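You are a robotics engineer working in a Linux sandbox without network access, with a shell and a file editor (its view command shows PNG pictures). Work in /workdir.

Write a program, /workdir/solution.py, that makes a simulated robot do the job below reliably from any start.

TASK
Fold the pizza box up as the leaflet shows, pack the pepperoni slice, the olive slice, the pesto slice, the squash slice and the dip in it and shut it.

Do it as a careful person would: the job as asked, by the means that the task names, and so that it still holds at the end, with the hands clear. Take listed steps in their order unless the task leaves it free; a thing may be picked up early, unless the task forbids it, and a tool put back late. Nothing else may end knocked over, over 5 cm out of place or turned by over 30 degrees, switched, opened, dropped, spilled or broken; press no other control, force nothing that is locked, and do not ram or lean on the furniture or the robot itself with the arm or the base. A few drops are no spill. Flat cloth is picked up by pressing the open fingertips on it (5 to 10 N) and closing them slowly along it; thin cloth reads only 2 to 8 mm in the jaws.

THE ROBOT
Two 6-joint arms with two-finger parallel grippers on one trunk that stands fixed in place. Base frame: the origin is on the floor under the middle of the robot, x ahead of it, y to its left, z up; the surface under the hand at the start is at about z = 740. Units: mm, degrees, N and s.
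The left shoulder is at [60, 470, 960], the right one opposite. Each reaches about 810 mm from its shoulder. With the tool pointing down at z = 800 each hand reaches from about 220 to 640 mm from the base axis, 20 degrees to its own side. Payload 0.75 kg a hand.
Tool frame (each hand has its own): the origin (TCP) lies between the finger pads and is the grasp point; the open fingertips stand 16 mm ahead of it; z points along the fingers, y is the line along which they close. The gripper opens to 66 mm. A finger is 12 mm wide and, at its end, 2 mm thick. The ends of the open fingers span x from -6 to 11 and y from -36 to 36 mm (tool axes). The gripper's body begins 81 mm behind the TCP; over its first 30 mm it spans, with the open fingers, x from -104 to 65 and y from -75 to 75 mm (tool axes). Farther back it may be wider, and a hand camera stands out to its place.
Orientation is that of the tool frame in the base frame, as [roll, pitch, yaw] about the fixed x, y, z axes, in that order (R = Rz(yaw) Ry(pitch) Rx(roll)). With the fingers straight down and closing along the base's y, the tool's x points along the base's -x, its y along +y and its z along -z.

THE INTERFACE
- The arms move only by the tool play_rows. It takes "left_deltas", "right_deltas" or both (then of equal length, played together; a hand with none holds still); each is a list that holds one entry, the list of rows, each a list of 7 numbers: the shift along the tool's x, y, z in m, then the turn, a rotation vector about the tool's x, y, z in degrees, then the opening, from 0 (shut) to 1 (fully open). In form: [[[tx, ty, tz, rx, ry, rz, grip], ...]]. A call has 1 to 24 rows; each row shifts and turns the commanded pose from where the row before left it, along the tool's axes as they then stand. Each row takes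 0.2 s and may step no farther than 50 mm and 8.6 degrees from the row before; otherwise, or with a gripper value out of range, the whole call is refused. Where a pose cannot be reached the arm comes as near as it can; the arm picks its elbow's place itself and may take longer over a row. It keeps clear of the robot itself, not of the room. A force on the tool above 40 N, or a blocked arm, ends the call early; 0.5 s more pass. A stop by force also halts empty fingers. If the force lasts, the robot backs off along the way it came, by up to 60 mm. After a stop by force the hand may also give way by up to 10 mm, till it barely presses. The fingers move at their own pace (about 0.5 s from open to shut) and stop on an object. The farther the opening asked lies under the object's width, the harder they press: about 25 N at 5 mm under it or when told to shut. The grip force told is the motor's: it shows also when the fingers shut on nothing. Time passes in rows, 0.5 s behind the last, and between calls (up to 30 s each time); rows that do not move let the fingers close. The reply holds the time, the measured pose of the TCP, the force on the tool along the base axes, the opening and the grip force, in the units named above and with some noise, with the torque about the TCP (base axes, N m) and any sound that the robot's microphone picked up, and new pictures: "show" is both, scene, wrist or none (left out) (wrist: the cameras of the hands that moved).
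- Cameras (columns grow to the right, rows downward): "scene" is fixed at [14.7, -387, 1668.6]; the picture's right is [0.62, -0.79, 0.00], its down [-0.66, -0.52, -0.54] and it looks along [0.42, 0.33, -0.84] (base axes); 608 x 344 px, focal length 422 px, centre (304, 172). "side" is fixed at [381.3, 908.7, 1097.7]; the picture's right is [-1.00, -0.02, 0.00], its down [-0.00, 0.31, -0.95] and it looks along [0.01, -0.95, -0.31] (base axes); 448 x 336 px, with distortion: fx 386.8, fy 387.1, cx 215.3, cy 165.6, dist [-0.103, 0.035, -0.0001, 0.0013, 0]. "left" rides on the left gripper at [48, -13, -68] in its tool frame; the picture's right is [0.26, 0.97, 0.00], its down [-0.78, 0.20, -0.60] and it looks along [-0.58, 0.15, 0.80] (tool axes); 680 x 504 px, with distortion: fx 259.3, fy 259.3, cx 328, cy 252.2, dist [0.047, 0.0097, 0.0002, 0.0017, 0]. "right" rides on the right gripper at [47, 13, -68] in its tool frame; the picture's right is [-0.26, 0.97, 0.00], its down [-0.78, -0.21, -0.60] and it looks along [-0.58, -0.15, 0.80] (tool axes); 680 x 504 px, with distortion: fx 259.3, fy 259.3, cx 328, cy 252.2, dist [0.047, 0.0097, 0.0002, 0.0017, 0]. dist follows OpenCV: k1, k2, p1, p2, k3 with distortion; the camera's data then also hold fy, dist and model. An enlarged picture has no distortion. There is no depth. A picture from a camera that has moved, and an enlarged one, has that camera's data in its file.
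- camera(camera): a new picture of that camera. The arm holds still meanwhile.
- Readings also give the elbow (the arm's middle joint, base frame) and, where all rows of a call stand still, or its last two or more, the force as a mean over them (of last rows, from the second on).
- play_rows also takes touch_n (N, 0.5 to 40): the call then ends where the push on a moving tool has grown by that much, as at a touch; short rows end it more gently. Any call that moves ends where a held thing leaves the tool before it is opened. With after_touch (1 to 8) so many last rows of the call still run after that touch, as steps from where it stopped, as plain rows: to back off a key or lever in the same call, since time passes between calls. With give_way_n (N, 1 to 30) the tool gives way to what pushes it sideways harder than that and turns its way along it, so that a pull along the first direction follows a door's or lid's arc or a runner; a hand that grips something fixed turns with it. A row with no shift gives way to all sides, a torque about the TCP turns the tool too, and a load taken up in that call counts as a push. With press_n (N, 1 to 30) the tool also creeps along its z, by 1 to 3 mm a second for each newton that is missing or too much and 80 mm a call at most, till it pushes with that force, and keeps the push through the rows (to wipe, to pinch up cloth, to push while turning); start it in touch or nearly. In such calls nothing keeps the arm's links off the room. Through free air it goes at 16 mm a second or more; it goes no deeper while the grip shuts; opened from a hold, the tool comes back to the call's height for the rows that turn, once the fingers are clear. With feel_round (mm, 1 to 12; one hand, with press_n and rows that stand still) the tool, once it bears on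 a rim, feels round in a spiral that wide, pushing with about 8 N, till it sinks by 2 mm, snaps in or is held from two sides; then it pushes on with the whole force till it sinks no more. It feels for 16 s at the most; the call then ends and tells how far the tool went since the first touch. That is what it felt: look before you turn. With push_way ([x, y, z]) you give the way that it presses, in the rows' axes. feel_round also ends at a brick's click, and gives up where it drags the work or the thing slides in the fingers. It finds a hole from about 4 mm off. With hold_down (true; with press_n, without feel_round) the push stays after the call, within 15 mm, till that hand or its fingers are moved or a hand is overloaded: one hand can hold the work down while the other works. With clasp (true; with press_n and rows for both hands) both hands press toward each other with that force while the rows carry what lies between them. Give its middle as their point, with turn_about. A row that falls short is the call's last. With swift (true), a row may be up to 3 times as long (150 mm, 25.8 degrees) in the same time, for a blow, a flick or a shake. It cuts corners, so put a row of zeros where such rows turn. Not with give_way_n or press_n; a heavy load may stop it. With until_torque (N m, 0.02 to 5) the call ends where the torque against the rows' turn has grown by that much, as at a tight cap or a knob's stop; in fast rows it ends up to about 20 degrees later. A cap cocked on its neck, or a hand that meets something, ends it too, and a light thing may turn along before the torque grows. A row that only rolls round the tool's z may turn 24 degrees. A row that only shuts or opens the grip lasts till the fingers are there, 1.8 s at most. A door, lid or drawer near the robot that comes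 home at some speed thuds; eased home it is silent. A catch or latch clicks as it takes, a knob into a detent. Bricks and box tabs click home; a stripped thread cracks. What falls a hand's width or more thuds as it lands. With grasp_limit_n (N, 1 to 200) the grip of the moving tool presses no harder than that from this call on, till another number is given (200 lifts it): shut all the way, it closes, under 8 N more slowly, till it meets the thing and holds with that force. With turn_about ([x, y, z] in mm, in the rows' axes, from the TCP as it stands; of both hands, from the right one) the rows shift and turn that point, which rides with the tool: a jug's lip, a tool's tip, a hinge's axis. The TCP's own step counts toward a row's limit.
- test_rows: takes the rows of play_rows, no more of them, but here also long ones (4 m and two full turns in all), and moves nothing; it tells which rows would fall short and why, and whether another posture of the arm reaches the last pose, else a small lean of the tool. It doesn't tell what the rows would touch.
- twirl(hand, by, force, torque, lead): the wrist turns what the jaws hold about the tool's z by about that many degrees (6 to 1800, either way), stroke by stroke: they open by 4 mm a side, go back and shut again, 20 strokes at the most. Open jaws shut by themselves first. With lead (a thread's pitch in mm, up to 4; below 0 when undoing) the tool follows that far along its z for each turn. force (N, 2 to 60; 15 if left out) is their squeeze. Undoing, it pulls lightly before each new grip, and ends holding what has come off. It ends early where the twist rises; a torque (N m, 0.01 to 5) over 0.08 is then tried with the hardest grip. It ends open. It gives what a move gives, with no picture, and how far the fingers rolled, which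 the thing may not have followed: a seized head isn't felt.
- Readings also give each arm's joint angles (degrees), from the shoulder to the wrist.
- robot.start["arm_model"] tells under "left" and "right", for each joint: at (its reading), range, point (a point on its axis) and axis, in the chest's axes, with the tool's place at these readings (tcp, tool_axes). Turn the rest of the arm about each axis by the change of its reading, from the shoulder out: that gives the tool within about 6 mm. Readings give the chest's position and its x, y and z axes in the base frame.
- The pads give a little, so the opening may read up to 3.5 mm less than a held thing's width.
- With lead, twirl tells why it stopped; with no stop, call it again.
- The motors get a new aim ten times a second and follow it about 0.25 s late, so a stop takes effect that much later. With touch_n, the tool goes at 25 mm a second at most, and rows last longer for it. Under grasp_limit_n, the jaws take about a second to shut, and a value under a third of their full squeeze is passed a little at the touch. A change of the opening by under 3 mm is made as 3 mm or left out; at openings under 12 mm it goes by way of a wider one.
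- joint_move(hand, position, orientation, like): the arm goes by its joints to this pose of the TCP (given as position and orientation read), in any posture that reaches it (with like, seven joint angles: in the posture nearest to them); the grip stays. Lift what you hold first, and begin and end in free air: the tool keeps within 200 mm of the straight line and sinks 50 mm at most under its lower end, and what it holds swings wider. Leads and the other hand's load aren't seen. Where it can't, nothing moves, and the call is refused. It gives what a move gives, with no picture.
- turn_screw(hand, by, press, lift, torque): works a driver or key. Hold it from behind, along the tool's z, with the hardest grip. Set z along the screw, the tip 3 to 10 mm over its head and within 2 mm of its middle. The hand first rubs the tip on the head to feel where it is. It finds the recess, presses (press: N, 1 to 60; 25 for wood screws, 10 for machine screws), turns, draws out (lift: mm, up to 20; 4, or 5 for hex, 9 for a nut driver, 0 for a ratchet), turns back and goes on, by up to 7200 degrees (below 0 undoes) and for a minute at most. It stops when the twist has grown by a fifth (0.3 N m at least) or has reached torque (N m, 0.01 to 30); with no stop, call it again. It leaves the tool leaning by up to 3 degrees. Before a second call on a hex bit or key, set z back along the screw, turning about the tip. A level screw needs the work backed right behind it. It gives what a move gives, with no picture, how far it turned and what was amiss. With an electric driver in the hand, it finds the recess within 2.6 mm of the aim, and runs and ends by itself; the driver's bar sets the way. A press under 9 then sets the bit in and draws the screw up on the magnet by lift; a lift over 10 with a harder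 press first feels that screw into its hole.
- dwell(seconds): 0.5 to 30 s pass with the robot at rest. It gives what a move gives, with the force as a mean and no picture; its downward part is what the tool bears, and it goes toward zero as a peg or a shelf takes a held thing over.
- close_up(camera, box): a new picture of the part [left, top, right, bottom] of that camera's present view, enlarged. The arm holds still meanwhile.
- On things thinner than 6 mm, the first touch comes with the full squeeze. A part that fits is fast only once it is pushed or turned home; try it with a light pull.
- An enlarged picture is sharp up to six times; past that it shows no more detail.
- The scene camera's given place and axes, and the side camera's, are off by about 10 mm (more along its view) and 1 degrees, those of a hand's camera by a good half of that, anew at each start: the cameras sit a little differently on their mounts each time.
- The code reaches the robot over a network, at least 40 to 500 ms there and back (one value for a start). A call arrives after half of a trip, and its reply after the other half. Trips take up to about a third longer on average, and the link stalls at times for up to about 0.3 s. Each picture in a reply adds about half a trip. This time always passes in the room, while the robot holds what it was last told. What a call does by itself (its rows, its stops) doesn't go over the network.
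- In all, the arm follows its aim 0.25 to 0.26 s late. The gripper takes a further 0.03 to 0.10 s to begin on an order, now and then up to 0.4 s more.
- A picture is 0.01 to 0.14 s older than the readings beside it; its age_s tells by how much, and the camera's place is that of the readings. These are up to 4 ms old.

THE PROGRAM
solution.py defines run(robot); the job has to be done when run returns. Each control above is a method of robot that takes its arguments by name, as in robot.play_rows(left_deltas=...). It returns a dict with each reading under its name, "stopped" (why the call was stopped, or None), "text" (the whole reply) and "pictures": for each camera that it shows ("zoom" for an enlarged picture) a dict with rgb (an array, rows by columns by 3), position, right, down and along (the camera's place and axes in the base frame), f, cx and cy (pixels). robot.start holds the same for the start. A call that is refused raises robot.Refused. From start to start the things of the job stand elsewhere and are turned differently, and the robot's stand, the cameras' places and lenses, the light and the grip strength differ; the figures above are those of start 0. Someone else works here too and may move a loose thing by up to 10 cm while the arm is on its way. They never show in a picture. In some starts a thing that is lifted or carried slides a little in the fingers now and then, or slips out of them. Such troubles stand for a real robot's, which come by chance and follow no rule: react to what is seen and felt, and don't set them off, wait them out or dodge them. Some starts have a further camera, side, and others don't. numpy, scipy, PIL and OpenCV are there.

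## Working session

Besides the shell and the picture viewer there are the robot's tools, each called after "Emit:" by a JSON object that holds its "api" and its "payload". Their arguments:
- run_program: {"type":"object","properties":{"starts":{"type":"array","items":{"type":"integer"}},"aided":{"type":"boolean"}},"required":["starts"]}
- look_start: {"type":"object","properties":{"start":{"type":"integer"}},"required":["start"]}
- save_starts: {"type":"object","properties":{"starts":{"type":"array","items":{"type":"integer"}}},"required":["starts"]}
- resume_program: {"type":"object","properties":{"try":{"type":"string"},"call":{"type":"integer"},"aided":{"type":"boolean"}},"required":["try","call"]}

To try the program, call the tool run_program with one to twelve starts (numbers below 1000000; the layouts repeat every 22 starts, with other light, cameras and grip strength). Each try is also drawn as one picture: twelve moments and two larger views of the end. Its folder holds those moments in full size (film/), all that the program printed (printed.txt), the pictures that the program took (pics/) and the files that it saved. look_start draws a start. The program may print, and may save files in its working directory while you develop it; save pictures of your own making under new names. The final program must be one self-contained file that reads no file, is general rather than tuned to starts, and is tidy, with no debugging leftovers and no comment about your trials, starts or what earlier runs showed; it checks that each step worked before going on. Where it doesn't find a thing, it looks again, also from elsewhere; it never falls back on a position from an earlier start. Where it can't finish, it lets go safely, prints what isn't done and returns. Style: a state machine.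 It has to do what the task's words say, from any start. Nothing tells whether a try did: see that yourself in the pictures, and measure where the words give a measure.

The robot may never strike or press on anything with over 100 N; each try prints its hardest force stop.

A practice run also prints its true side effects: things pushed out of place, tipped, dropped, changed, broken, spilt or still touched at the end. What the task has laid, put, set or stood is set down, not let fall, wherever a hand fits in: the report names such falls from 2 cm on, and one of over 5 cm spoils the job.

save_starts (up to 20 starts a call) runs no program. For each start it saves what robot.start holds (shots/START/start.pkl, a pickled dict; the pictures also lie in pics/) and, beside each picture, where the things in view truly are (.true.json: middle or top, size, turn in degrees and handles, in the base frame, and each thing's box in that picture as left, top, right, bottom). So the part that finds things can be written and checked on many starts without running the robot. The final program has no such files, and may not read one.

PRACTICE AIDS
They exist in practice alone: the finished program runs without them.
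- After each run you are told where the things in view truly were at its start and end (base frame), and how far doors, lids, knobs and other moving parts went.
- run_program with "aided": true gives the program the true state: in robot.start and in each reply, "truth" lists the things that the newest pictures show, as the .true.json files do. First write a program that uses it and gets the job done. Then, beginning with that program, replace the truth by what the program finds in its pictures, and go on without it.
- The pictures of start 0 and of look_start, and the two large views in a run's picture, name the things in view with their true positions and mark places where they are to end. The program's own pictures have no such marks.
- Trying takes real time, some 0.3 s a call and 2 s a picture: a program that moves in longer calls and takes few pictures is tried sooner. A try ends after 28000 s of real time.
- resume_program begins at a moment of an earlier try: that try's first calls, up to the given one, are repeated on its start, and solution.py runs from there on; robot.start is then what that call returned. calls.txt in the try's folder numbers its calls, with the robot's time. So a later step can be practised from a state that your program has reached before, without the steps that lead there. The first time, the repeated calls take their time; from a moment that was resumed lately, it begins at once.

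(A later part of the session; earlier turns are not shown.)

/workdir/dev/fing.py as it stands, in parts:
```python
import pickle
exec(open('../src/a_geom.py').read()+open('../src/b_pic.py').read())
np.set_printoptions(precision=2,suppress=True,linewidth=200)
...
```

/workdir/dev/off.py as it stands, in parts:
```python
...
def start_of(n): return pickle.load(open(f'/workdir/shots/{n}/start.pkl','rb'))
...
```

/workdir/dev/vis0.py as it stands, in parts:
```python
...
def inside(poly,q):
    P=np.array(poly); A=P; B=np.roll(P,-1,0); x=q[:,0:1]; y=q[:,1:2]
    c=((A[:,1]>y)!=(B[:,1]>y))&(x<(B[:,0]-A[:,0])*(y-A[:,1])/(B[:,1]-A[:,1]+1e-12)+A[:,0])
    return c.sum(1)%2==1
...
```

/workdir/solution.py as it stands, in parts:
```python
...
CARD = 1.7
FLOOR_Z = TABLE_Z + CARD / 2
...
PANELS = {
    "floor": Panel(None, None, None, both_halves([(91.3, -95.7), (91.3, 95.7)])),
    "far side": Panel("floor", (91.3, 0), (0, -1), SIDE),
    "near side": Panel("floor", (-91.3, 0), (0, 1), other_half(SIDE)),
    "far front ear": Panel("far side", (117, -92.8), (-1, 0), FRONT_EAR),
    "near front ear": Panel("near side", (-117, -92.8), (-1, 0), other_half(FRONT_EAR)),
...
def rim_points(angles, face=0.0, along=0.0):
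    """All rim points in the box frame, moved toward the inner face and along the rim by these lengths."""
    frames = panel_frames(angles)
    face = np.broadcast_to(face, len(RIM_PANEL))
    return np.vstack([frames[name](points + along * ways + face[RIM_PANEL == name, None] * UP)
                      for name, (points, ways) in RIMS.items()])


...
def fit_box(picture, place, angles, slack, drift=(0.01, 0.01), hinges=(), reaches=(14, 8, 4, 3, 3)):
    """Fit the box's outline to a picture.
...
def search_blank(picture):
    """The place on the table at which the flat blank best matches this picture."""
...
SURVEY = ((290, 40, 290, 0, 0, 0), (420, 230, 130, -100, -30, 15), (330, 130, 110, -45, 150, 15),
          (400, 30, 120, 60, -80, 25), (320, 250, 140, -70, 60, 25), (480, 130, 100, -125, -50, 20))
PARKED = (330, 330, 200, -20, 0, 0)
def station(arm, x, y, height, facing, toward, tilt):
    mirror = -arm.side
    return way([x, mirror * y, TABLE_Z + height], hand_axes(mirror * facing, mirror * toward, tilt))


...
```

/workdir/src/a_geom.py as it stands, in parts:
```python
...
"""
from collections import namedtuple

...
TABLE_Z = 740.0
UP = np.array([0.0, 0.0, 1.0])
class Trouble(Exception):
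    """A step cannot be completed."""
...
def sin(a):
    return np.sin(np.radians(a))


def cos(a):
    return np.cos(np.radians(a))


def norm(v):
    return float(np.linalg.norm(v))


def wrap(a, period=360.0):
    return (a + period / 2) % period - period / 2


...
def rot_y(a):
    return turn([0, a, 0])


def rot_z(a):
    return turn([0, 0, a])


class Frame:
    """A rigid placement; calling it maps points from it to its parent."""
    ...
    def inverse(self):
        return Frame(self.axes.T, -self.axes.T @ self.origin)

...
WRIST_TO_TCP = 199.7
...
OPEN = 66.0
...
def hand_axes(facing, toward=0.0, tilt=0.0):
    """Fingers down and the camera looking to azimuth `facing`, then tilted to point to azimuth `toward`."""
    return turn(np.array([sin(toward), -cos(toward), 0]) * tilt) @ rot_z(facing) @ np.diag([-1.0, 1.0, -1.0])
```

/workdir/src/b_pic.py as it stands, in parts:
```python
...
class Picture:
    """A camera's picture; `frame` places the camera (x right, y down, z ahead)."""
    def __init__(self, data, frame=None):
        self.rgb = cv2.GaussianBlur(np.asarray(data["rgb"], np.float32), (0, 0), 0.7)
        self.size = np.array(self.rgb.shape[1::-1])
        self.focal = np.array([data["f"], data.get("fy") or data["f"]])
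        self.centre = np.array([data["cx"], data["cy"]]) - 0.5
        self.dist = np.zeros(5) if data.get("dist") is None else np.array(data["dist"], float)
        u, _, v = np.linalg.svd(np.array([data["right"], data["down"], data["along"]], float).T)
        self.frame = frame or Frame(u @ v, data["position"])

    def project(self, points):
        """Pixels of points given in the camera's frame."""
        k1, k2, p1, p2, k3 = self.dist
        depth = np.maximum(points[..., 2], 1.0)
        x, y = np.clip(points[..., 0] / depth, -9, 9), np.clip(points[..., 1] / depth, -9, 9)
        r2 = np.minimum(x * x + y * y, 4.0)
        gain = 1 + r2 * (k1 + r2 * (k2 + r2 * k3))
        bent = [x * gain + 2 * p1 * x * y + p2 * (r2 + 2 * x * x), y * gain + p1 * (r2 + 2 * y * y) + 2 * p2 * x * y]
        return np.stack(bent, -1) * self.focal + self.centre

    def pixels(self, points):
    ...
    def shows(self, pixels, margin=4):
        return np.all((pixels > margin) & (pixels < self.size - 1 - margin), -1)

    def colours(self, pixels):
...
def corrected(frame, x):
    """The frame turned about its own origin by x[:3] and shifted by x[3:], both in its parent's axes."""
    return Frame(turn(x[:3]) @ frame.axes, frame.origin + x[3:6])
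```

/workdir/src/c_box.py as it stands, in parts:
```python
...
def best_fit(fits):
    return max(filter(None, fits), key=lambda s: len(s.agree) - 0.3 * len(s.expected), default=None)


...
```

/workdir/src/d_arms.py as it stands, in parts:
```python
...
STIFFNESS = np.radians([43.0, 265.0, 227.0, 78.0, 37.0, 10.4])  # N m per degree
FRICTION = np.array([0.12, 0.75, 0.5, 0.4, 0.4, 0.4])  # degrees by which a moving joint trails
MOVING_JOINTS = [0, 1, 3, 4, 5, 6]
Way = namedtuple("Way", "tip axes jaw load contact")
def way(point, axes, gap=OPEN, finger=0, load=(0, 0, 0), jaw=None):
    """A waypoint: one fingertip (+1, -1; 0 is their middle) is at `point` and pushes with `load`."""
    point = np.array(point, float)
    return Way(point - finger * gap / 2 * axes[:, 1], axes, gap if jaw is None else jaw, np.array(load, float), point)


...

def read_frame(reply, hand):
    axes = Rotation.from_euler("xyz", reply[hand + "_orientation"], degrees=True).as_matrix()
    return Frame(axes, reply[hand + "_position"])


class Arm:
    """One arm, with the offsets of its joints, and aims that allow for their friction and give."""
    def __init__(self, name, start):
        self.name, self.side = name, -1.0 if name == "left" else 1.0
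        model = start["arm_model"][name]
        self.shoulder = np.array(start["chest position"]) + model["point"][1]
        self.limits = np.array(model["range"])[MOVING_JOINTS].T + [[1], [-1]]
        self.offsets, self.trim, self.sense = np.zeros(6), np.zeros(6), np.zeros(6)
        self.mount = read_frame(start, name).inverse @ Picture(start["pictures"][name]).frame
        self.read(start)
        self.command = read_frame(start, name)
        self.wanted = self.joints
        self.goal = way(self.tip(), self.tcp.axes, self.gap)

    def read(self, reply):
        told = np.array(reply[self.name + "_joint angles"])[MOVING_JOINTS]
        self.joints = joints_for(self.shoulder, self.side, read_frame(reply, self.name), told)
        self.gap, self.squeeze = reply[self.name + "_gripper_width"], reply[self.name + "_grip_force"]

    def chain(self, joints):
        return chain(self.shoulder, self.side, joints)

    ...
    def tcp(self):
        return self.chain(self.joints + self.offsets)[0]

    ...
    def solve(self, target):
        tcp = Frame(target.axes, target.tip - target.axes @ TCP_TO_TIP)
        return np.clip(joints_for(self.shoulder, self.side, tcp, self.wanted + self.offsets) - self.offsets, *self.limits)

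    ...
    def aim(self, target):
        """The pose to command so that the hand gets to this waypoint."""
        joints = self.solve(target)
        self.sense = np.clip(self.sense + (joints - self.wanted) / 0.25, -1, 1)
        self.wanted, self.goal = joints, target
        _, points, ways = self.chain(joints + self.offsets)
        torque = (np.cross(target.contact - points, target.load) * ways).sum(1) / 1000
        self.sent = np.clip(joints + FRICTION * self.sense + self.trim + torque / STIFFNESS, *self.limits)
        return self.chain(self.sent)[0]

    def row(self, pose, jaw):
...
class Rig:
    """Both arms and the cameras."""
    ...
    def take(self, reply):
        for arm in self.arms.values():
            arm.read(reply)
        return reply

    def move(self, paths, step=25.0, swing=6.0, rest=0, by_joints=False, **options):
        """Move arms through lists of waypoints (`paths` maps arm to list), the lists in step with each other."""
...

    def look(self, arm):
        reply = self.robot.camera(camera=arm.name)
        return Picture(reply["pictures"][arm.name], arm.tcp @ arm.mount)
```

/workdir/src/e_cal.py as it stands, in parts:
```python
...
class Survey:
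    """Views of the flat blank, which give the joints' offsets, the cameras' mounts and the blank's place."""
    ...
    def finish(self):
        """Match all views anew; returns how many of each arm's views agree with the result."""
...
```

```bash
cd /workdir/src; python3 - <<'EOF'
s=open('d_arms.py').read()
s=s.replace('''FRICTION = np.array([0.12, 0.75, 0.5, 0.4, 0.4, 0.4])  # degrees by which a moving joint trails
''','''SAG = np.array([0.0, -0.92, -0.57, 0.0, 0.05, 0.0])  # degrees to aim past a joint's goal for its load
FRICTION = np.array([0.06, 0.7, 0.44, 0.2, 0.25, 0.3])  # degrees by which a moving joint trails
''')
s=s.replace('''        self.offsets, self.trim, self.sense = np.zeros(6), np.zeros(6), np.zeros(6)
''','''        self.offsets, self.sense, self.lever = np.zeros(6), np.zeros(6), np.ones(6)
        self.lag = np.stack([SAG, FRICTION], 1)
        self.doubt = [np.diag([0.2**2, (0.4 * friction)**2]) for friction in FRICTION]
''')
s=s.replace('''        self.sent = np.clip(joints + FRICTION * self.sense + self.trim + torque / STIFFNESS, *self.limits)
        return self.chain(self.sent)[0]
''','''        self.lever[1] = norm((points[3] - self.shoulder)[:2]) / 400
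        lag = self.lever * (self.lag[:, 0] + self.lag[:, 1] * self.sense)
        return self.chain(np.clip(joints + lag + torque / STIFFNESS, *self.limits))[0]

    def learn(self):
        """Refine each joint's sag and friction from where the arm came to rest in free air."""
        error = self.wanted - self.joints
        for k in np.flatnonzero(np.abs(self.sense) == 1):
            effect, doubt = self.lever[k] * np.array([1, self.sense[k]]), self.doubt[k] + np.diag([0.1**2, 0])
            gain = doubt @ effect / (effect @ doubt @ effect + 0.1**2)
            self.lag[k] += gain * np.clip(error[k], -1, 1)
            self.doubt[k] = doubt - np.outer(gain, effect @ doubt)
        self.sense = np.where(np.abs(error) > 0.06, np.sign(error), self.sense)

    @property
    def miss(self):
        return norm(self.tip() - self.goal.tip)
''')
s=s.replace('''    def look(self, arm):
        reply = self.robot.camera(camera=arm.name)
        return Picture(reply["pictures"][arm.name], arm.tcp @ arm.mount)
''','''    def jump(self, arm, target):
        """Go to a waypoint in free air by a move that also sets the commanded pose anew."""
        arm.wanted, arm.sense = arm.solve(target), np.zeros(6)
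        arm.command = arm.aim(target)
        angles = Rotation.from_matrix(arm.command.axes).as_euler("xyz", degrees=True)
        self.take(self.robot.joint_move(hand=arm.name, position=arm.command.origin.tolist(), orientation=angles.tolist(),
                                        like=np.insert(arm.wanted, 2, 0).tolist()))

    def travel(self, targets, height=100.0):
        """Take hands (`targets` maps arm to waypoint) up to a clear height, across and down."""
        paths = {}
        for arm, target in targets.items():
            top = TABLE_Z + height
            paths[arm] = [raised(arm.goal, top), raised(target, top), target]
        self.move(paths, step=40, swing=8, rest=1, by_joints=True)
        self.check(*targets)

    def check(self, *arms):
        for arm in arms:
            if arm.miss > 25:
                raise Trouble(f"the {arm.name} hand did not get to its place")
            arm.learn()

    def settle(self, arm, within=1.0):
        for _ in range(3):
            if arm.miss > within:
                self.move({arm: [arm.goal]}, rest=1)
                self.check(arm)

    def look(self, arm):
        picture = Picture(self.robot.camera(camera=arm.name)["pictures"][arm.name], arm.tcp @ arm.mount)
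        picture.block_fingers(arm.mount, arm.gap)
        return picture
''')
s=s.replace('''def read_frame(''','''def raised(target, height):
    """The waypoint without load, at this height or its own if that is greater."""
    return way([*target.tip[:2], max(target.tip[2], height)], target.axes, target.jaw)


def read_frame(''')
open('d_arms.py','w').write(s)

s=open('b_pic.py').read()
s=s.replace('''        self.frame = frame or Frame(u @ v, data["position"])
''','''        self.frame = frame or Frame(u @ v, data["position"])
        self.blocked = np.zeros(self.rgb.shape[:2], np.uint8)

    def block_fingers(self, mount, gap):
        """Mark where the camera's own hand hides the view."""
        for finger in (-1, 1):
            solid = [[x + slope_x * back, finger * (gap / 2 + y + slope_y * back), 17 - back]
                     for back in range(0, 70, 10) for x, slope_x in ((-4, -0.34), (9, 0.21))
                     for y, slope_y in ((-1, 0.09), (3, 0.41))]
            pixels = np.round(self.project(mount.inverse(solid))).astype(np.int32)
            cv2.fillConvexPoly(self.blocked, cv2.convexHull(pixels), 1)
''')
s=s.replace('''        return np.all((pixels > margin) & (pixels < self.size - 1 - margin), -1)
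''','''        inside = np.all((pixels > margin) & (pixels < self.size - 1 - margin), -1)
        index = np.where(inside[..., None], pixels, 0).astype(int)
        return inside & (self.blocked[index[..., 1], index[..., 0]] == 0)
''')
open('b_pic.py','w').write(s)
EOF
cat > f_fold.py <<'EOF'
# ----------------------------------------------------------------- folding

OUTER, INNER_FINGER = 1, -1
HOLD_N, PINCH_N = 18.0, 20.0
CREASE_STIFFNESS = 2.0  # N mm per degree, of a crease as long as the box


class Stance:
    """How a hand stands to a crease: x points out along the flat flap, y along the crease, z up."""

    def __init__(self, box, point, outward, facing, pitch=0.0):
        self.frame = box @ Frame(rot_z(outward), [*point, 0])
        facing = wrap(facing - outward)
        self.axes, self.outer = hand_axes(facing, facing + 180, pitch), -np.sign(facing)
        self.corner = 5 * abs(sin(pitch))

    def at(self, finger, x, z, roll=0.0, gap=OPEN, load=(0, 0, 0), y=0.0, jaw=None):
        """A waypoint for the outer or inner fingertip; a positive roll leans the hand outward."""
        return way(self.frame([x, y, z + self.corner]), self.frame.axes @ rot_y(roll) @ self.axes, gap,
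                   finger * self.outer, self.frame.axes @ load, jaw)

    def tip(self, arm, finger):
        return self.frame.inverse(arm.tip(finger * self.outer)) - [0, 0, self.corner]


def away(arm):
    """The facing that turns a hand's bulky side away from the other hand."""
    return -90.0 * arm.side


def pinch_up(rig, arm, stance, width, angle):
    """Lift a flat flap by its edge, against the other fingertip pressed down behind the crease.

    The outer fingertip starts on the table; the hand rolls its weight onto the inner one while it closes.
    """
    table, down = -CARD / 2, np.array([0, 0, -1.0])
    path = [stance.at(OUTER, width + 5, table, 4), stance.at(OUTER, width + 5, table, 4, load=5 * down),
            stance.at(OUTER, width, table, 4, load=5 * down), stance.at(OUTER, width, table, 4, load=PINCH_N * down)]
    rig.move({arm: path}, step=6)
    scan = [(4 - 0.7 * k, OPEN - 2.4 * k) for k in range(1, 8)]
    rig.move({arm: [stance.at(OUTER, width - 1, max(table, CARD / 2 - gap * sin(roll)), roll, gap, PINCH_N * down)
                    for roll, gap in scan]}, rest=1, grasp_limit_n=10)
    NOTE("scan", arm, stance)
    gap, caught = arm.gap, arm.squeeze > 2
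    if caught:
        back = gap - width
        for part in np.array_split(np.arange(3.0, angle + 1, 3.0), 4):
            path = []
            for fold in part:
                x, z = back + width * cos(fold), width * sin(fold)
                span = np.hypot(x, z)
                path.append(stance.at(INNER_FINGER, -back, CARD / 2, -np.degrees(np.arctan2(z, x)), span,
                                      PINCH_N * down, jaw=span - 6))
            rig.move({arm: path})
            NOTE("roll", arm, stance)
        caught = arm.squeeze > 2
    x, _, z = stance.frame.inverse(arm.goal.contact)
    roll = -np.degrees(np.arcsin(arm.goal.axes[2, 1] * stance.outer))
    rig.move({arm: [stance.at(INNER_FINGER, stance.tip(arm, INNER_FINGER)[0], CARD / 2, roll, arm.gap, 3 * down, jaw=OPEN)] * 2
              + [stance.at(OUTER, width + 10, 45, 0)]}, step=15, swing=8)
    return caught


def push_arc(stance, width, roll, fold, loaded=True):
    """The waypoint at which the outer finger holds a flap at this angle."""
    face, radius = 82.0 - roll, width - 16
    along, normal = np.array([cos(fold), 0, sin(fold)]), np.array([-sin(fold), 0, cos(fold)])
    if fold < face:
        under = min((width * sin(fold) + CARD / 2) / sin(face), 4 + 12 * fold / face)
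        tip, radius = width * along - under * np.array([cos(face), 0, sin(face)]), width
    else:
        tip = radius * along - CARD / 2 * normal
    load = CREASE_STIFFNESS * (0.4 * fold + 8) / radius * normal - 3 * max(0, 1 - fold / face) * along
    return stance.at(OUTER, tip[0], tip[2], roll, load=load * loaded)


def push_over(rig, arm, stance, width, roll, start, deepest):
    """Get a fingertip under a raised flap and fold it over; returns how far it went."""
    first = push_arc(stance, width, roll, start, loaded=False)
    x, _, z = stance.frame.inverse(first.contact) - [0, 0, stance.corner]
    on_table = np.array([0, 0, -3.0 * (z < 1)])
    outside = max(x, width * cos(start) - (width * sin(start) - z) * sin(roll)) + 10
    rig.move({arm: [stance.at(OUTER, outside, z + 30, roll)]}, step=30, swing=8)
    path = [stance.at(OUTER, outside, z, roll, load=on_table), stance.at(OUTER, x + 2, z, roll, load=on_table)]
    path += [push_arc(stance, width, roll, fold) for fold in np.linspace(start, deepest, int((deepest - start) / 8) + 2)]
    rig.move({arm: path}, step=8, rest=1)
    x, _, z = stance.tip(arm, OUTER)
    reached = np.degrees(np.arctan2(z, x)) + np.degrees(CARD / 2 / np.hypot(x, z))
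    NOTE("over %.0f" % reached, arm, stance)
    path = [push_arc(stance, width, roll, fold, fold > 100) for fold in np.linspace(deepest, 80, 5)[1:]]
    rig.move({arm: path + [stance.at(OUTER, 20, width, roll), stance.at(OUTER, 25, width + 20, roll)]})
    return reached


def wrap_ear(rig, arm, stance, end, start, final_gap):
    """Sweep the inner finger round an ear's crease, then squeeze the ear against its wall.

    The stance's origin lies under the crease and `end` is the sign of y toward which the ear sticks out.
    """
    radius, height = 35.0, 26.0

    def at(fold, clear=0.0, z=height, loaded=1):
        along, normal = np.array([-sin(fold), end * cos(fold), 0]), np.array([cos(fold), end * sin(fold), 0])
        x, y, _ = radius * along + (clear + np.interp(fold, [100, 165], [10, 1])) * normal
        gap = np.interp(fold, [90, 135, 165], [48, 36, 16])
        return stance.at(INNER_FINGER, x, z, 0, gap, -normal * loaded * (0.4 * fold + 8) / 70, y)

    path = [at(start, 8, 70, 0), at(start, 8, loaded=0)] + [at(fold) for fold in np.arange(start + 15, 151, 15)]
    y = -end * radius
    rig.move({arm: path + [stance.at(OUTER, CARD / 2, height, 0, final_gap, y=y)]}, step=12, rest=3)
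    NOTE("ear", arm, stance)
    rig.move({arm: [at(135), at(110, loaded=0), at(85, loaded=0), at(75, 2, loaded=0), at(75, 2, 70, 0)]}, step=15)


def raise_front(rig, arm, stance):
    """Wedge the outer finger under the inner wall's raised edge and stand the front wall up."""
    roll, table = 35, -CARD / 2
    rig.move({arm: [stance.at(OUTER, 118, 25, roll)]}, step=30, swing=8)
    path = [stance.at(OUTER, 118, table, roll, load=(0, 0, -3)), stance.at(OUTER, 100, table, roll, load=(0, 0, -3)),
            stance.at(OUTER, 85, 2, roll, load=(-1, 0, 0)), stance.at(OUTER, 50, 6, roll, load=(-1, 0, 1))]
    for fold in np.arange(20, 93, 12):
        normal = np.array([-sin(fold), 0, cos(fold)])
        path.append(stance.at(OUTER, 38 * cos(fold) + 1, 38 * sin(fold), np.interp(fold, [20, 92], [roll, 15]),
                              load=CREASE_STIFFNESS * (0.4 * fold + 8) / 38 * normal))
    rig.move({arm: path}, step=8, rest=1)
    NOTE("front", arm, stance)
    rig.move({arm: [stance.at(OUTER, 25, 30, 25), stance.at(OUTER, 50, 30, 30), stance.at(OUTER, 85, 70, 20),
                    stance.at(OUTER, 90, 115, 20)]})


def roll_inner_wall(rig, arm, stance, start):
    """Push the inner wall over the top and down with the inner finger, and squeeze it home."""
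    def at(front, both, roll, clear=0.0, lift=0.0):
        x = 50.5 * cos(front) + 5.8 * cos(front + both / 2) + 28 * cos(front + both) + (1 + clear) * sin(front + both)
        z = 50.5 * sin(front) + 5.8 * sin(front + both / 2) + 28 * sin(front + both) - (1 + clear) * cos(front + both)
        normal = np.array([-sin(front + both), 0, cos(front + both)])
        gap = np.clip((5 - x) / cos(roll), 14, 66) if both > 80 else OPEN
        return stance.at(INNER_FINGER, x, z + lift, roll, gap, normal * (clear == 0) * (0.4 * both + 16) / 28)

    path = [at(*start, 20, 25, 60), at(*start, 20, 25)]
    path += [at(*stage) for stage in ((70, 40, 20), (82, 58, 20), (90, 72, 20), (90, 90, 20), (90, 105, 18), (90, 120, 15),
                                      (90, 135, 12), (90, 150, 8), (90, 165, 4))]
    for k in range(0, len(path), 3):
        rig.move({arm: path[k:k + 3]}, step=10)
        NOTE("wrap", arm, stance)
    rig.move({arm: [stance.at(OUTER, CARD / 2, 20, 0, 8, jaw=0)]}, rest=6, grasp_limit_n=200)
    NOTE("home", arm, stance)
    rig.move({arm: [stance.at(0, -3, 20, 0, 30)] * 2 + [stance.at(0, -3, 80, 0, 30)]})


EOF
cat > h_job.py <<'EOF'
# ------------------------------------------------------------------ the job

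BLANK_STATION = Frame(origin=[395, 70, FLOOR_Z])
BOX_STATION = Frame(origin=[395, -60, FLOOR_Z])
Flap = namedtuple("Flap", "point outward width facing pitch roll hold rest")
FLAPS = {
    "far side": Flap((91.3, 50), 0, 50.3, 90, 20, 15, (-12, -50), 88),
    "near side": Flap((-91.3, 50), 180, 50.3, 90, 12, 15, (12, -50), 88),
    "far wing": Flap((86.2, 270), 0, 44.1, 90, 12, 15, (-10, 170), 90),
    "near wing": Flap((-86.2, 270), 180, 44.1, 90, 12, 15, (10, 170), 90),
    "lid flap": Flap((0, 329.5), 90, 43.0, 0, 0, 25, (0, 165), 97),
}


class Job:
    """The steps of the job, with what is known of the box."""

    def __init__(self, robot):
        self.rig = Rig(robot)
        self.left, self.right = self.rig.left, self.rig.right
        scene = Picture(robot.start["pictures"]["scene"])
        self.place, self.angles = search_blank(scene), {}
        self.spring = 14.0

    # -- seeing

    def sight(self, arm, **doubts):
        return self.see(arm, {})

    def see(self, arm, guesses):
        """Update the box from a picture; `guesses` maps creases to the angles they may have.

        Returns the box's frame as this hand has to take it.
        """
        picture = self.rig.look(arm)
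        hinges = {**{name: 1.5 for name in self.angles}, **{name: 12.0 for name in guesses}}
        options = [{**self.angles, **dict(zip(guesses, angles))} for angles in product(*guesses.values())]
        fit = best_fit(fit_box(picture, self.place, angles, (0.3, 1.5), (3, 8), hinges, (24, 14, 8, 4, 3, 3))
                       for angles in options)
        SEEN(self, arm, picture, fit)
        if not fit or len(fit.agree) < max(20, 0.35 * len(fit.expected)):
            raise Trouble("the box is not where it was")
        self.place, self.angles = fit.place, fit.angles
        return fit.seen

    # -- holding and moving the box

    def press_pose(self, arm, box, spot, height=0.0, load=(0, 0, 0)):
        facing, tilt = away(arm), 20.0 if -arm.side * spot[1] > -100 else 28.0
        return way(box([*spot, CARD / 2 + 5 * sin(tilt) + height]), box.axes @ hand_axes(facing, -facing, tilt), load=load)

    def hold(self, arm, spot, force=HOLD_N):
        self.rig.travel({arm: self.press_pose(arm, self.place, spot, 60)})
        self.rig.move({arm: [self.press_pose(arm, self.place, spot, 6), self.press_pose(arm, self.place, spot),
                             self.press_pose(arm, self.place, spot, load=-force * UP)]}, step=15)

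    def let_go(self, arm):
        self.rig.move({arm: [raised(arm.goal, 0), raised(arm.goal, TABLE_Z + 70)]})

    def park(self, arm):
        self.rig.travel({arm: station(arm, *PARKED)})

    def drag(self, arm, spot, goal):
        for _ in range(4):
            self.rig.travel({arm: self.press_pose(arm, self.place, spot, 130)})
            self.see(arm, {})
            shift, spin = goal([*spot, 0]) - self.place([*spot, 0]), wrap(goal.yaw - self.place.yaw)
            if norm(goal.origin - self.place.origin) < 10 and abs(spin) < 3:
                return True
            self.hold(arm, spot, 10)
            load = 3.5 * shift / max(norm(shift), 10) - 10 * UP
            self.rig.move({arm: [self.press_pose(arm, self.place, spot, load=load), self.press_pose(arm, goal, spot, load=load)]},
                          step=10, swing=3, rest=1)
            axes = rot_z(self.place.yaw + wrap(Frame(arm.tcp.axes[:, [1, 0, 2]]).yaw - self.place.yaw, 180))
            self.place = Frame(axes, [*(arm.tip() - axes @ [*spot, 0])[:2], FLOOR_Z])
            self.rig.move({arm: [way(arm.tip() + UP * height, arm.goal.axes) for height in (0, 30)]})
        return False

    # -- steps

    def survey(self):
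        rig, survey = self.rig, Survey([self.left, self.right], self.place)
        rig.jump(self.right, station(self.right, *PARKED))
        rig.jump(self.left, station(self.left, *SURVEY[0]))
        for arm in (self.left, self.right):
            for view in SURVEY:
                rig.travel({arm: station(arm, *view)})
                survey.add(arm, arm.joints, rig.look(arm))
            if arm is self.right:
                self.park(arm)
            else:
                self.park(arm)
        good = survey.finish()
        self.place = survey.place
        print(good, self.left.offsets, self.right.offsets)
        return min(good.values()) >= 4

    def place_blank(self):
        return self.drag(self.left, (0, 60), BLANK_STATION)

    def fold_flap(self, name):
        rig, arm, flap = self.rig, self.left, FLAPS[name]

        def stance(box):
            return Stance(box, flap.point, flap.outward, flap.facing, flap.pitch)

        def look(*angles):
            rig.travel({arm: stance(self.place).at(0, flap.width - 45, 85)}, 80)
            return stance(self.see(arm, {name: angles}))

        near = look(self.angles.get(name, 0))
        if name != "lid flap":
            self.hold(self.right, flap.hold)
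        if self.angles[name] < 4:
            rig.travel({arm: near.at(OUTER, flap.width + 5, 15, 4)}, 0)
            rig.settle(arm)
            if not pinch_up(rig, arm, near, flap.width, 36):
                return False
            near = look(10)
        if name == "lid flap":
            self.hold(self.right, flap.hold)
        for _ in range(3):
            start = self.angles[name]
            reached = push_over(rig, arm, near, flap.width, flap.roll, start, min(178, flap.rest / 0.6 + self.spring))
            near = look(0.6 * (reached - self.spring), start)
            if self.angles[name] > flap.rest - 5:
                break
        self.let_go(self.right)
        return self.angles[name] > flap.rest - 5

    def fold_ear(self, name):
        rig, side, end = self.rig, 1 if "far" in name else -1, 1 if "back" in name else -1
        arm, other = (self.left, self.right) if end > 0 else (self.right, self.left)
        wall = self.angles[PANELS[name].parent]

        def look(*angles):
            def stance(box):
                return Stance(box, (side * (91.3 + 26 * cos(wall)), end * 92.8), 90 - 90 * side, away(arm), 15 + 10 * (side > 0))

            rig.travel({arm: stance(self.place).at(0, -25, 95)}, 80)
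            return stance(self.see(arm, {name: angles}))

        near = look(self.angles.get(name, 0))
        if not other.goal.load.any():
            self.hold(other, (0, -end * 45))
        wrap_ear(rig, arm, near, end * side, self.angles[name], 14)
        look(85, self.angles[name])
        return self.angles[name] > 78

    def front_stance(self, guesses):
        arm = self.right
        self.rig.travel({arm: Stance(self.place, (0, -95.7), -90, 0).at(0, 70, 125)}, 80)
        return Stance(self.see(arm, guesses), (0, -95.7), -90, 0)

    def raise_front_wall(self):
        rig, arm = self.rig, self.right
        near = self.front_stance({})
        edge = Stance(near.frame, (53.4, 0), 0, 90)
        rig.travel({arm: edge.at(OUTER, 51.9 + 5, 15, 4)}, 0)
        rig.settle(arm)
        if not pinch_up(rig, arm, edge, 51.9, 45):
            return False
        near = self.front_stance({"inner wall": [5], "wall top": [5]})
        raise_front(rig, arm, near)
        self.front_stance({"front wall": [45, 0], "inner wall": [8], "wall top": [8]})
        return self.angles["front wall"] > 30

    def tuck_inner_wall(self):
        near = self.front_stance({})
        roll_inner_wall(self.rig, self.right, near, (self.angles["front wall"], self.angles["inner wall"] + self.angles["wall top"]))
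        self.angles.update({"front wall": 90, "wall top": 90, "inner wall": 90})
        self.front_stance({"front wall": [90]})
        self.let_go(self.left)
        return True

    def swap(self):
        self.let_go(self.right)
        return True


STATES = {
    "survey": (Job.survey,),
    "place the blank": (Job.place_blank,),
    "far side": (Job.fold_flap, "far side"),
    "near side": (Job.fold_flap, "near side"),
    "far back ear": (Job.fold_ear, "far back ear"),
    "near back ear": (Job.fold_ear, "near back ear"),
    "swap": (Job.swap,),
    "far front ear": (Job.fold_ear, "far front ear"),
    "near front ear": (Job.fold_ear, "near front ear"),
    "front wall": (Job.raise_front_wall,),
    "inner wall": (Job.tuck_inner_wall,),
}


EOF
sed -i 's/^from collections import namedtuple/from collections import namedtuple\nfrom itertools import product/' a_geom.py
cd ../dev; cat > x_dev.py <<'EOF'
import pickle, io, base64, zlib, time, traceback
np.set_printoptions(precision=1,suppress=True,linewidth=200)
TRUTH={}; DEV={'n':0,'t':0,'k':0}
LOGF=open('log.txt','w')
def LOG(*a): print('[%d]'%DEV['n'],*a,file=LOGF,flush=True)
def short(n): return n.replace('pizza box ','').replace('left','near').replace('right','far').replace('lid wing','wing')
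def abbr(n): return ''.join(w[0] for w in n.split()) if ' ' in n else n
def tang(fresh=True): return ' '.join('%s=%.0f'%(abbr(n),t['now']) for n,t in TRUTH.items() if abs(t.get('now',0))>.6 and (not fresh or t['_n']==DEV['tn']))
def tbox():
    t=TRUTH.get('pizza box'); return (t['centre'][:2],t['yaw'],t['tilt']) if t else None
class Spy:
    def __init__(s,r): s.r=r; s.start=r.start; s.Refused=r.Refused; s.note(r.start)
    def note(s,r):
        if r.get('truth'): DEV['tn']=DEV['n']
        for t in r.get('truth',[]): TRUTH[short(t['name'])]=dict(t,_n=DEV['n'])
        DEV['t']=r.get('time_s',DEV['t']); DEV.setdefault('tn',0)
    def __getattr__(s,k):
        def f(**kw):
            r=getattr(s.r,k)(**kw); DEV['n']+=1; s.note(r)
            x=[l for l in r['text'].split('\n') if l and not l.startswith(('time_s','left_','right_','chest','left joints','right joints'))]
            if k=='play_rows' and x: LOG('  TEXT',x)
            return r
        return f
def NOTE(tag,arm,st=None):
    if st is None: LOG(' ',tag,arm.tip(),'miss',arm.tip()-arm.goal.tip,'gap',arm.gap,arm.squeeze,'|',tang()); return
    LOG(' ',tag,'o',st.tip(arm,1),'i',st.tip(arm,-1),'miss',st.frame.axes.T@(arm.tip()-arm.goal.tip),'gap',arm.gap,arm.squeeze,'|',tang())
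def SEEN(job,arm,p,fit):
    DEV['k']+=1
    img=np.ascontiguousarray(p.rgb.clip(0,255).astype(np.uint8))
    pickle.dump((p.frame.axes,p.frame.origin,arm.mount.axes,arm.mount.origin,arm.gap,job.place.axes,job.place.origin,job.angles,{k:dict(v) for k,v in TRUTH.items()}),open('v%03d.pkl'%DEV['n'],'wb'))
    if fit:
        pts=p.frame.inverse(fit.seen(rim_points(fit.angles)))
        for (x,y),z in zip(p.project(pts),pts[:,2]):
            if z>15 and abs(x)<2000 and abs(y)<2000: cv2.circle(img,(int(round(x)),int(round(y))),1,(0,255,0),-1)
        LOG(' see',arm.name[0],len(fit.agree),len(fit.expected),fit.place.origin[:2],'%.1f'%fit.place.yaw,' '.join('%s=%.0f'%(abbr(n),a) for n,a in fit.angles.items()),'| T',tbox(),tang())
    cv2.imwrite('v%03d.jpg'%DEV['n'],img[...,::-1])
class P(pickle.Pickler):
    def persistent_id(s,o):
        if isinstance(o,Spy): return 'robot'
        if isinstance(o,type) and globals().get(o.__name__) is o and o.__module__==Frame.__module__: return o.__name__
def run(robot):
    spy=Spy(robot); names=list(STATES)
    if CKPT:
        class U(pickle.Unpickler):
            def persistent_load(s,k): return spy if k=='robot' else globals()[k]
        job,state,DEV['n'],T=U(io.BytesIO(base64.b64decode(CKPT))).load(); TRUTH.update(T); i=names.index(FROM or state)
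    else: job=Job(spy); i=0
    tries=0
    while i<len(names):
        n=names[i]; P(open('ck%03d.pkl'%DEV['n'],'wb')).dump((job,n,DEV['n'],TRUTH)); LOG('STATE',n,'t=%.0f'%DEV['t'])
        try: ok=STATES[n][0](job,*STATES[n][1:])
        except Exception as e: LOG(traceback.format_exc()[-600:]); print('EXC',n,repr(e)[:200]); break
        LOG('END',n,ok,tang(False),tbox())
        if ok:
            i+=1; tries=0
            if n==UNTIL: break
        else:
            tries+=1
            if tries>=TRIES: print('FAILED',n); break
    if i<len(names): P(open('ck%03d.pkl'%DEV['n'],'wb')).dump((job,names[i],DEV['n'],TRUTH))
    LOG('lag',job.left.lag.T.round(2).tolist(),job.right.lag.T.round(2).tolist())
    print('calls',DEV['n'],tang(False))
EOF
cat > build.py <<'EOF'
# usage: build.py [run[:start]/call] [from=state] [until=state] [tries=n] [extra=file]
import sys,glob,os,base64
o=dict(a.split('=') for a in sys.argv[1:] if '=' in a); ck=''
for a in sys.argv[1:]:
    if '=' not in a:
        r,c=a.split('/'); r,*st=r.split(':'); f=glob.glob(f'/workdir/runs/{int(r):03d}_*'+(f'start{st[0]}' if st else '')+f'/ck{int(c):03d}.pkl')[0]; ck=base64.b64encode(open(f,'rb').read()).decode(); print(f)
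s=''.join(open(f'/workdir/src/{n}').read() for n in sorted(os.listdir('/workdir/src')) if n.endswith('.py') and n[0]<'z')
s+=open('/workdir/dev/x_dev.py').read()+f"\nCKPT={ck!r}; FROM={o.get('from')!r}; UNTIL={o.get('until')!r}; TRIES={o.get('tries',2)}\n"
if 'extra' in o: s+=open('/workdir/dev/'+o['extra']).read()
compile(s,'s','exec'); open('/workdir/solution.py','w').write(s)
EOF
cat > mock.py <<'EOF'
exec(open('off.py').read())
import itertools
def NOTE(*a): pass
def SEEN(*a): pass
s=start_of(8)
class R:
    start=s
    class Refused(Exception): pass
BODY=np.array([[x,y,z] for x,Y in((-104,25),(-60,25),(-25,75),(0,75),(25,75),(65,75),(65,0)) for y in(-Y,0,Y) for z in(-81,-111)],float)
BOXP=np.array([[x,y,z] for x in np.linspace(-104,65,8) for y in np.linspace(-75,75,7) for z in(-81,-111,-150)],float)
stat={}
def rec(k,v,mx=True):
    d=stat.setdefault(cur,{}); d[k]=(max if mx else min)(d.get(k,v),v)
aim0=Arm.aim
def aim(self,t):
    p=aim0(self,t); self.joints=self.wanted; self.gap=max(t.jaw,56 if t.load[2]<-15 and t.jaw<60 else 0); self.squeeze=10
    rec('miss',norm(self.tip()-t.tip)); rec('reach'+self.name[0],norm(self.tcp([0,0,-WRIST_TO_TCP])-self.shoulder)); rec('q6',abs(self.wanted[5])); rec('q5',abs(self.wanted[4]),False)
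    b=self.tcp(BODY); rec('xmin',b[:,0].min(),False); rec('xmax',b[:,0].max()); rec('zmin',b[:,2].min()-740,False)
    o=job.left if self is job.right else job.right
    q=o.tcp.inverse(self.tcp(BOXP)); d=np.linalg.norm(np.maximum(0,np.maximum([-104,-75,-150]-q,q-[65,75,-81])),axis=1).min(); rec('hands',d,False)
    return p
Arm.aim=aim
def play(self,poses,rest,options):
    n=len(next(iter(poses.values())))-1+rest; d=stat.setdefault(cur,{}); d['rows']=d.get('rows',0)+n
    for a,p in poses.items(): a.command=p[-1][0]
    return {'text':''}
Rig.play=play; Arm.learn=lambda s:None
def see(self,arm,guesses):
    self.angles.update({k:v[0] for k,v in guesses.items()}); return self.place
Job.see=see
job=Job(R); cur='init'
for a in(job.left,job.right): w=station(a,*PARKED); a.wanted=a.solve(w); a.aim(w)
job.place=corrected(BLANK_STATION,[0,0,float(sys.argv[3]) if len(sys.argv)>3 else 0,float(sys.argv[1]),float(sys.argv[2]),0])
if os.path.exists('mock_x.py'): exec(open('mock_x.py').read())
for cur in list(STATES)[2:]:
    ok=STATES[cur][0](job,*STATES[cur][1:]); print('%-15s'%cur,ok,' '.join('%s=%.0f'%kv for kv in stat.get(cur,{}).items()))
EOF
python3 mock.py 0 0
```

```text
far side        True miss=0 reachl=575 q6=164 q5=5 xmin=246 xmax=621 zmin=47 hands=49 rows=140 reachr=531
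near side       True miss=0 reachl=516 q6=173 q5=17 xmin=169 xmax=567 zmin=52 hands=29 rows=117 reachr=546
far back ear    True miss=0 reachl=504 q6=135 q5=42 xmin=223 xmax=604 zmin=58 hands=35 rows=60 reachr=546
near back ear   True miss=0 reachl=461 q6=123 q5=22 xmin=186 xmax=537 zmin=94 hands=47 rows=46
swap            True miss=0 reachr=539 q6=134 q5=46 xmin=320 xmax=470 zmin=58 hands=81 rows=7
far front ear   True miss=0 reachr=573 q6=134 q5=34 xmin=253 xmax=604 zmin=58 hands=67 rows=60 reachl=444
near front ear  True miss=0 reachr=540 q6=142 q5=31 xmin=186 xmax=537 zmin=94 hands=47 rows=47
front wall      True miss=119 reachr=606 q6=139 q5=32 xmin=250 xmax=509 zmin=55 hands=34 rows=113
inner wall      True miss=0 reachr=565 q6=114 q5=34 xmin=320 xmax=504 zmin=58 hands=37 rows=60 reachl=439
```

```bash
cd /workdir/dev
cat > t5.py <<'EOF'
exec(open('off.py').read())
s=start_of(8); L=Arm('left',s); R=Arm('right',s)
def q(a,w):
    a.wanted=np.array([45,30,85,0,70,0.]); j=a.solve(w); t=a.chain(j)[0]; return '%3.0f/%4.0f/%3.0f/%4.0f'%(norm(t([0,0,-WRIST_TO_TCP])-a.shoulder),*j[3:])
for nm,a,box,pt,out,W,fs in(('far',L,BLANK_STATION,(91.3,50),0,50,(90,-90)),('near',L,BLANK_STATION,(-91.3,50),180,50,(90,-90)),('fw',L,BOX_STATION,(86,270),0,44,(90,-90)),('nw',L,BOX_STATION,(-86,270),180,44,(90,-90)),('flap',L,BOX_STATION,(0,329),90,43,(0,180)),('front',R,BLANK_STATION,(0,-149),-90,52,(0,180))):
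  for f in fs:
    for p in(0,10,20):
        p=-p if f in(-90,0) else p
        st=Stance(box,pt,out,f,p); print(nm,f,p,' | '.join(q(a,w) for w in(st.at(1,W+5,0,4),st.at(-1,-8,0,-32,56),st.at(1,W+10,0,15),st.at(1,-33,9,15))))
EOF
python3 t5.py
```

```text
far 90 0 579/   2/ 76/ 126 | 478/ -44/ 34/ 170 | 606/   9/102/ 125 | 543/  10/ 76/ 126
far 90 10 558/  12/ 64/ 119 | 453/ -44/ 19/ 169 | 596/  16/ 87/ 121 | 519/  19/ 66/ 119
far 90 20 538/  23/ 56/ 109 | 434/ -36/  5/ 159 | 576/  26/ 75/ 113 | 496/  29/ 59/ 110
far -90 0 582/   2/ 77/ -53 | 482/ -43/ 35/ -10 | 606/   9/102/ -54 | 546/  10/ 77/ -53
far -90 -10 560/  12/ 65/ -60 | 456/ -44/ 20/ -11 | 599/  16/ 88/ -58 | 522/  19/ 67/ -60
far -90 -20 540/  23/ 56/ -70 | 436/ -36/  6/ -21 | 579/  25/ 76/ -66 | 499/  29/ 59/ -70
near 90 0 405/  -5/ 39/ 153 | 488/  23/ 76/ 125 | 383/ -25/ 34/ 174 | 430/ -20/ 38/ 159
near 90 10 373/   5/ 26/ 142 | 461/  31/ 67/ 117 | 350/ -26/ 20/ 174 | 401/ -12/ 25/ 150
near 90 20 344/  35/ 16/ 110 | 434/  42/ 61/ 108 | 319/ -28/  4/ 174 | 375/  15/ 13/ 120
near -90 0 409/  -5/ 40/ -26 | 492/  23/ 76/ -55 | 387/ -24/ 35/  -5 | 434/ -20/ 39/ -21
near -90 -10 377/   5/ 27/ -38 | 465/  31/ 68/ -62 | 354/ -25/ 20/  -5 | 404/ -12/ 25/ -30
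near -90 -20 348/  33/ 16/ -68 | 437/  42/ 61/ -72 | 323/ -26/  5/  -7 | 378/  13/ 13/ -58
fw 90 0 520/   2/ 62/ 119 | 413/ -57/ 23/ 174 | 562/   7/ 81/ 115 | 486/   9/ 67/ 118
fw 90 10 503/  13/ 55/ 109 | 393/ -66/  9/-174 | 545/  16/ 74/ 109 | 466/  18/ 60/ 109
fw 90 20 488/  26/ 50/  96 | 379/ -40/ -5/ 155 | 529/  26/ 68/ 101 | 448/  30/ 56/  98
fw -90 0 523/   2/ 63/ -61 | 416/ -56/ 24/  -2 | 564/   7/ 81/ -64 | 489/   9/ 67/ -62
fw -90 -10 505/  13/ 55/ -71 | 395/ -64/ 10/   3 | 547/  16/ 74/ -70 | 469/  18/ 60/ -70
fw -90 -20 489/  26/ 51/ -83 | 380/ -39/ -4/ -26 | 531/  26/ 68/ -78 | 450/  30/ 56/ -82
nw 90 0 338/  -6/ 30/ 145 | 433/  20/ 70/ 115 | 309/ -32/ 24/ 174 | 365/ -23/ 28/ 154
nw 90 10 310/  13/ 20/ 123 | 411/  28/ 64/ 107 | 280/ -34/ 10/ 173 | 340/  -7/ 16/ 135
nw 90 20 286/  57/ 15/  75 | 388/  38/ 60/  97 | 254/ -39/ -5/ 173 | 320/  51/ 10/  73
nw -90 0 341/  -6/ 31/ -35 | 436/  20/ 70/ -64 | 313/ -31/ 25/  -5 | 368/ -22/ 29/ -26
nw -90 -10 313/  12/ 20/ -55 | 413/  28/ 65/ -72 | 283/ -32/ 10/  -7 | 343/  -7/ 17/ -44
nw -90 -20 289/  55/ 15/-103 | 391/  39/ 60/ -82 | 257/ -41/ -5/  -4 | 322/  48/ 10/-103
flap 0 0 378/   6/ 36/  22 | 452/ -25/ 69/  56 | 360/  27/ 33/  -2 | 398/  22/ 35/  14
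flap 0 -10 345/  -4/ 23/  34 | 424/ -34/ 62/  64 | 325/  32/ 18/  -6 | 367/  17/ 21/  21
flap 0 -20 315/ -40/ 12/  72 | 395/ -45/ 56/  75 | 293/  77/  4/ -47 | 339/ -11/  8/  52
flap 180 0 374/   6/ 35/-158 | 448/ -25/ 69/-124 | 355/  27/ 32/ 174 | 394/  23/ 35/-166
flap 180 10 341/  -4/ 22/-146 | 420/ -34/ 61/-115 | 321/  33/ 18/ 173 | 363/  18/ 21/-159
flap 180 20 311/ -43/ 11/-105 | 392/ -45/ 55/-104 | 289/  88/  4/ 122 | 336/ -14/  7/-125
front 0 0 487/   4/ 50/  44 | 595/ -18/103/  55 | 455/  18/ 39/  29 | 523/  13/ 49/  42
front 0 -10 462/  -8/ 40/  56 | 573/ -25/ 91/  60 | 428/   7/ 26/  41 | 500/   1/ 38/  54
front 0 -20 440/ -26/ 32/  75 | 551/ -33/ 82/  66 | 406/ -21/ 17/  71 | 482/ -18/ 30/  73
front 180 0 484/   4/ 50/-136 | 592/ -18/102/-124 | 451/  18/ 38/-151 | 520/  13/ 49/-137
front 180 10 459/  -8/ 39/-124 | 570/ -25/ 91/-119 | 425/   7/ 26/-138 | 498/   1/ 37/-126
front 180 20 438/ -27/ 32/-104 | 548/ -33/ 82/-113 | 403/ -22/ 16/-107 | 479/ -19/ 29/-106
```

```bash
cd /workdir/src; python3 - <<'EOF'
s=open('h_job.py').read()
i=s.index('Flap = '); j=s.index('class Job')
s=s[:i]+'''Flap = namedtuple("Flap", "point outward width facing pitch roll hold rest")
FLAPS = {
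    "far side": Flap((91.3, 60), 0, 50.3, -90, (0, -18), 15, (-12, -55), 88),
    "near side": Flap((-91.3, 68), 180, 50.3, -90, (0, -8), 15, (12, -55), 88),
    "far wing": Flap((86.2, 285), 0, 44.1, -90, (0, -12), 15, (-15, 168), 90),
    "near wing": Flap((-86.2, 290), 180, 44.1, -90, (0, -4), 15, (15, 168), 90),
    "lid flap": Flap((0, 329.5), 90, 43.0, 0, (0, 0), 25, (0, 168), 97),
}


'''+s[j:]
s=s.replace('''20.0 if -arm.side * spot[1] > -100 else 28.0''','''30.0 if arm is self.right else 20.0''')
i=s.index('    def fold_flap'); j=s.index('    def fold_ear')
s=s[:i]+'''    def fold_flap(self, name):
        rig, arm, flap = self.rig, self.left, FLAPS[name]

        def look(pitch, *angles):
            def stance(box):
                return Stance(box, flap.point, flap.outward, flap.facing, pitch)

            rig.travel({arm: stance(self.place).at(0, flap.width - 40, 80)}, 80)
            return stance(self.see(arm, {name: angles}))

        if self.angles.get(name, 0) < 4:
            near = look(flap.pitch[0], 0)
            rig.travel({arm: near.at(OUTER, flap.width + 5, 15, 4)}, 0)
            rig.settle(arm)
            if not pinch_up(rig, arm, near, flap.width, 36):
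                return False
            self.angles[name] = 10
        rig.travel({arm: Stance(self.place, flap.point, flap.outward, flap.facing, flap.pitch[1]).at(0, flap.width - 40, 80)}, 80)
        self.hold(self.right, flap.hold)
        near = look(flap.pitch[1], self.angles[name])
        for _ in range(3):
            start = self.angles[name]
            reached = push_over(rig, arm, near, flap.width, flap.roll, start, min(178, flap.rest / 0.6 + self.spring))
            near = look(flap.pitch[1], 0.6 * (reached - self.spring), start)
            if self.angles[name] > flap.rest - 5:
                break
        self.back_off(self.right)
        return self.angles[name] > flap.rest - 5

'''+s[j:]
s=s.replace('''    def park(self, arm):''','''    def back_off(self, arm):
        self.let_go(arm)
        self.rig.move({arm: [way(arm.goal.tip + [0, -90 * arm.side, 30], arm.goal.axes)]}, step=40)

    def park(self, arm):''')
s=s.replace("edge = Stance(near.frame, (53.4, 0), 0, 90)","edge = Stance(near.frame, (53.4, 0), 0, 90, -18)")
s=s.replace("pinch_up(rig, arm, edge, 51.9, 45)","pinch_up(rig, arm, edge, 51.9, 42)")
s=s.replace('''            if arm is self.right:
                self.park(arm)
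            else:
                self.park(arm)
''','''            self.park(arm)
''')
s=s.replace('''    def sight(self, arm, **doubts):
        return self.see(arm, {})

''','')
s=s.replace('''    def swap(self):
        self.let_go(self.right)''','''    def swap(self):
        self.back_off(self.right)''')
open('h_job.py','w').write(s)
EOF
cd ../dev; python3 mock.py 0 0; python3 build.py until="near side"
```

```text
far side        True miss=0 reachl=577 q6=121 q5=33 xmin=246 xmax=618 zmin=35 hands=39 rows=143 reachr=499
near side       True miss=0 reachl=521 q6=121 q5=22 xmin=171 xmax=572 zmin=35 hands=26 rows=128 reachr=515
far back ear    True miss=0 reachl=504 q6=123 q5=35 xmin=217 xmax=604 zmin=35 hands=85 rows=80 reachr=514
near back ear   True miss=0 reachl=461 q6=123 q5=22 xmin=186 xmax=537 zmin=94 hands=64 rows=46
swap            True miss=0 reachr=511 q6=120 q5=35 xmin=320 xmax=470 zmin=35 hands=99 rows=10
far front ear   True miss=0 reachr=573 q6=123 q5=34 xmin=253 xmax=604 zmin=58 hands=67 rows=61 reachl=444
near front ear  True miss=0 reachr=540 q6=142 q5=31 xmin=186 xmax=537 zmin=94 hands=47 rows=47
front wall      True miss=0 reachr=573 q6=139 q5=32 xmin=250 xmax=502 zmin=30 hands=8 rows=115
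inner wall      True miss=0 reachr=565 q6=114 q5=34 xmin=320 xmax=504 zmin=58 hands=37 rows=60 reachl=439
```

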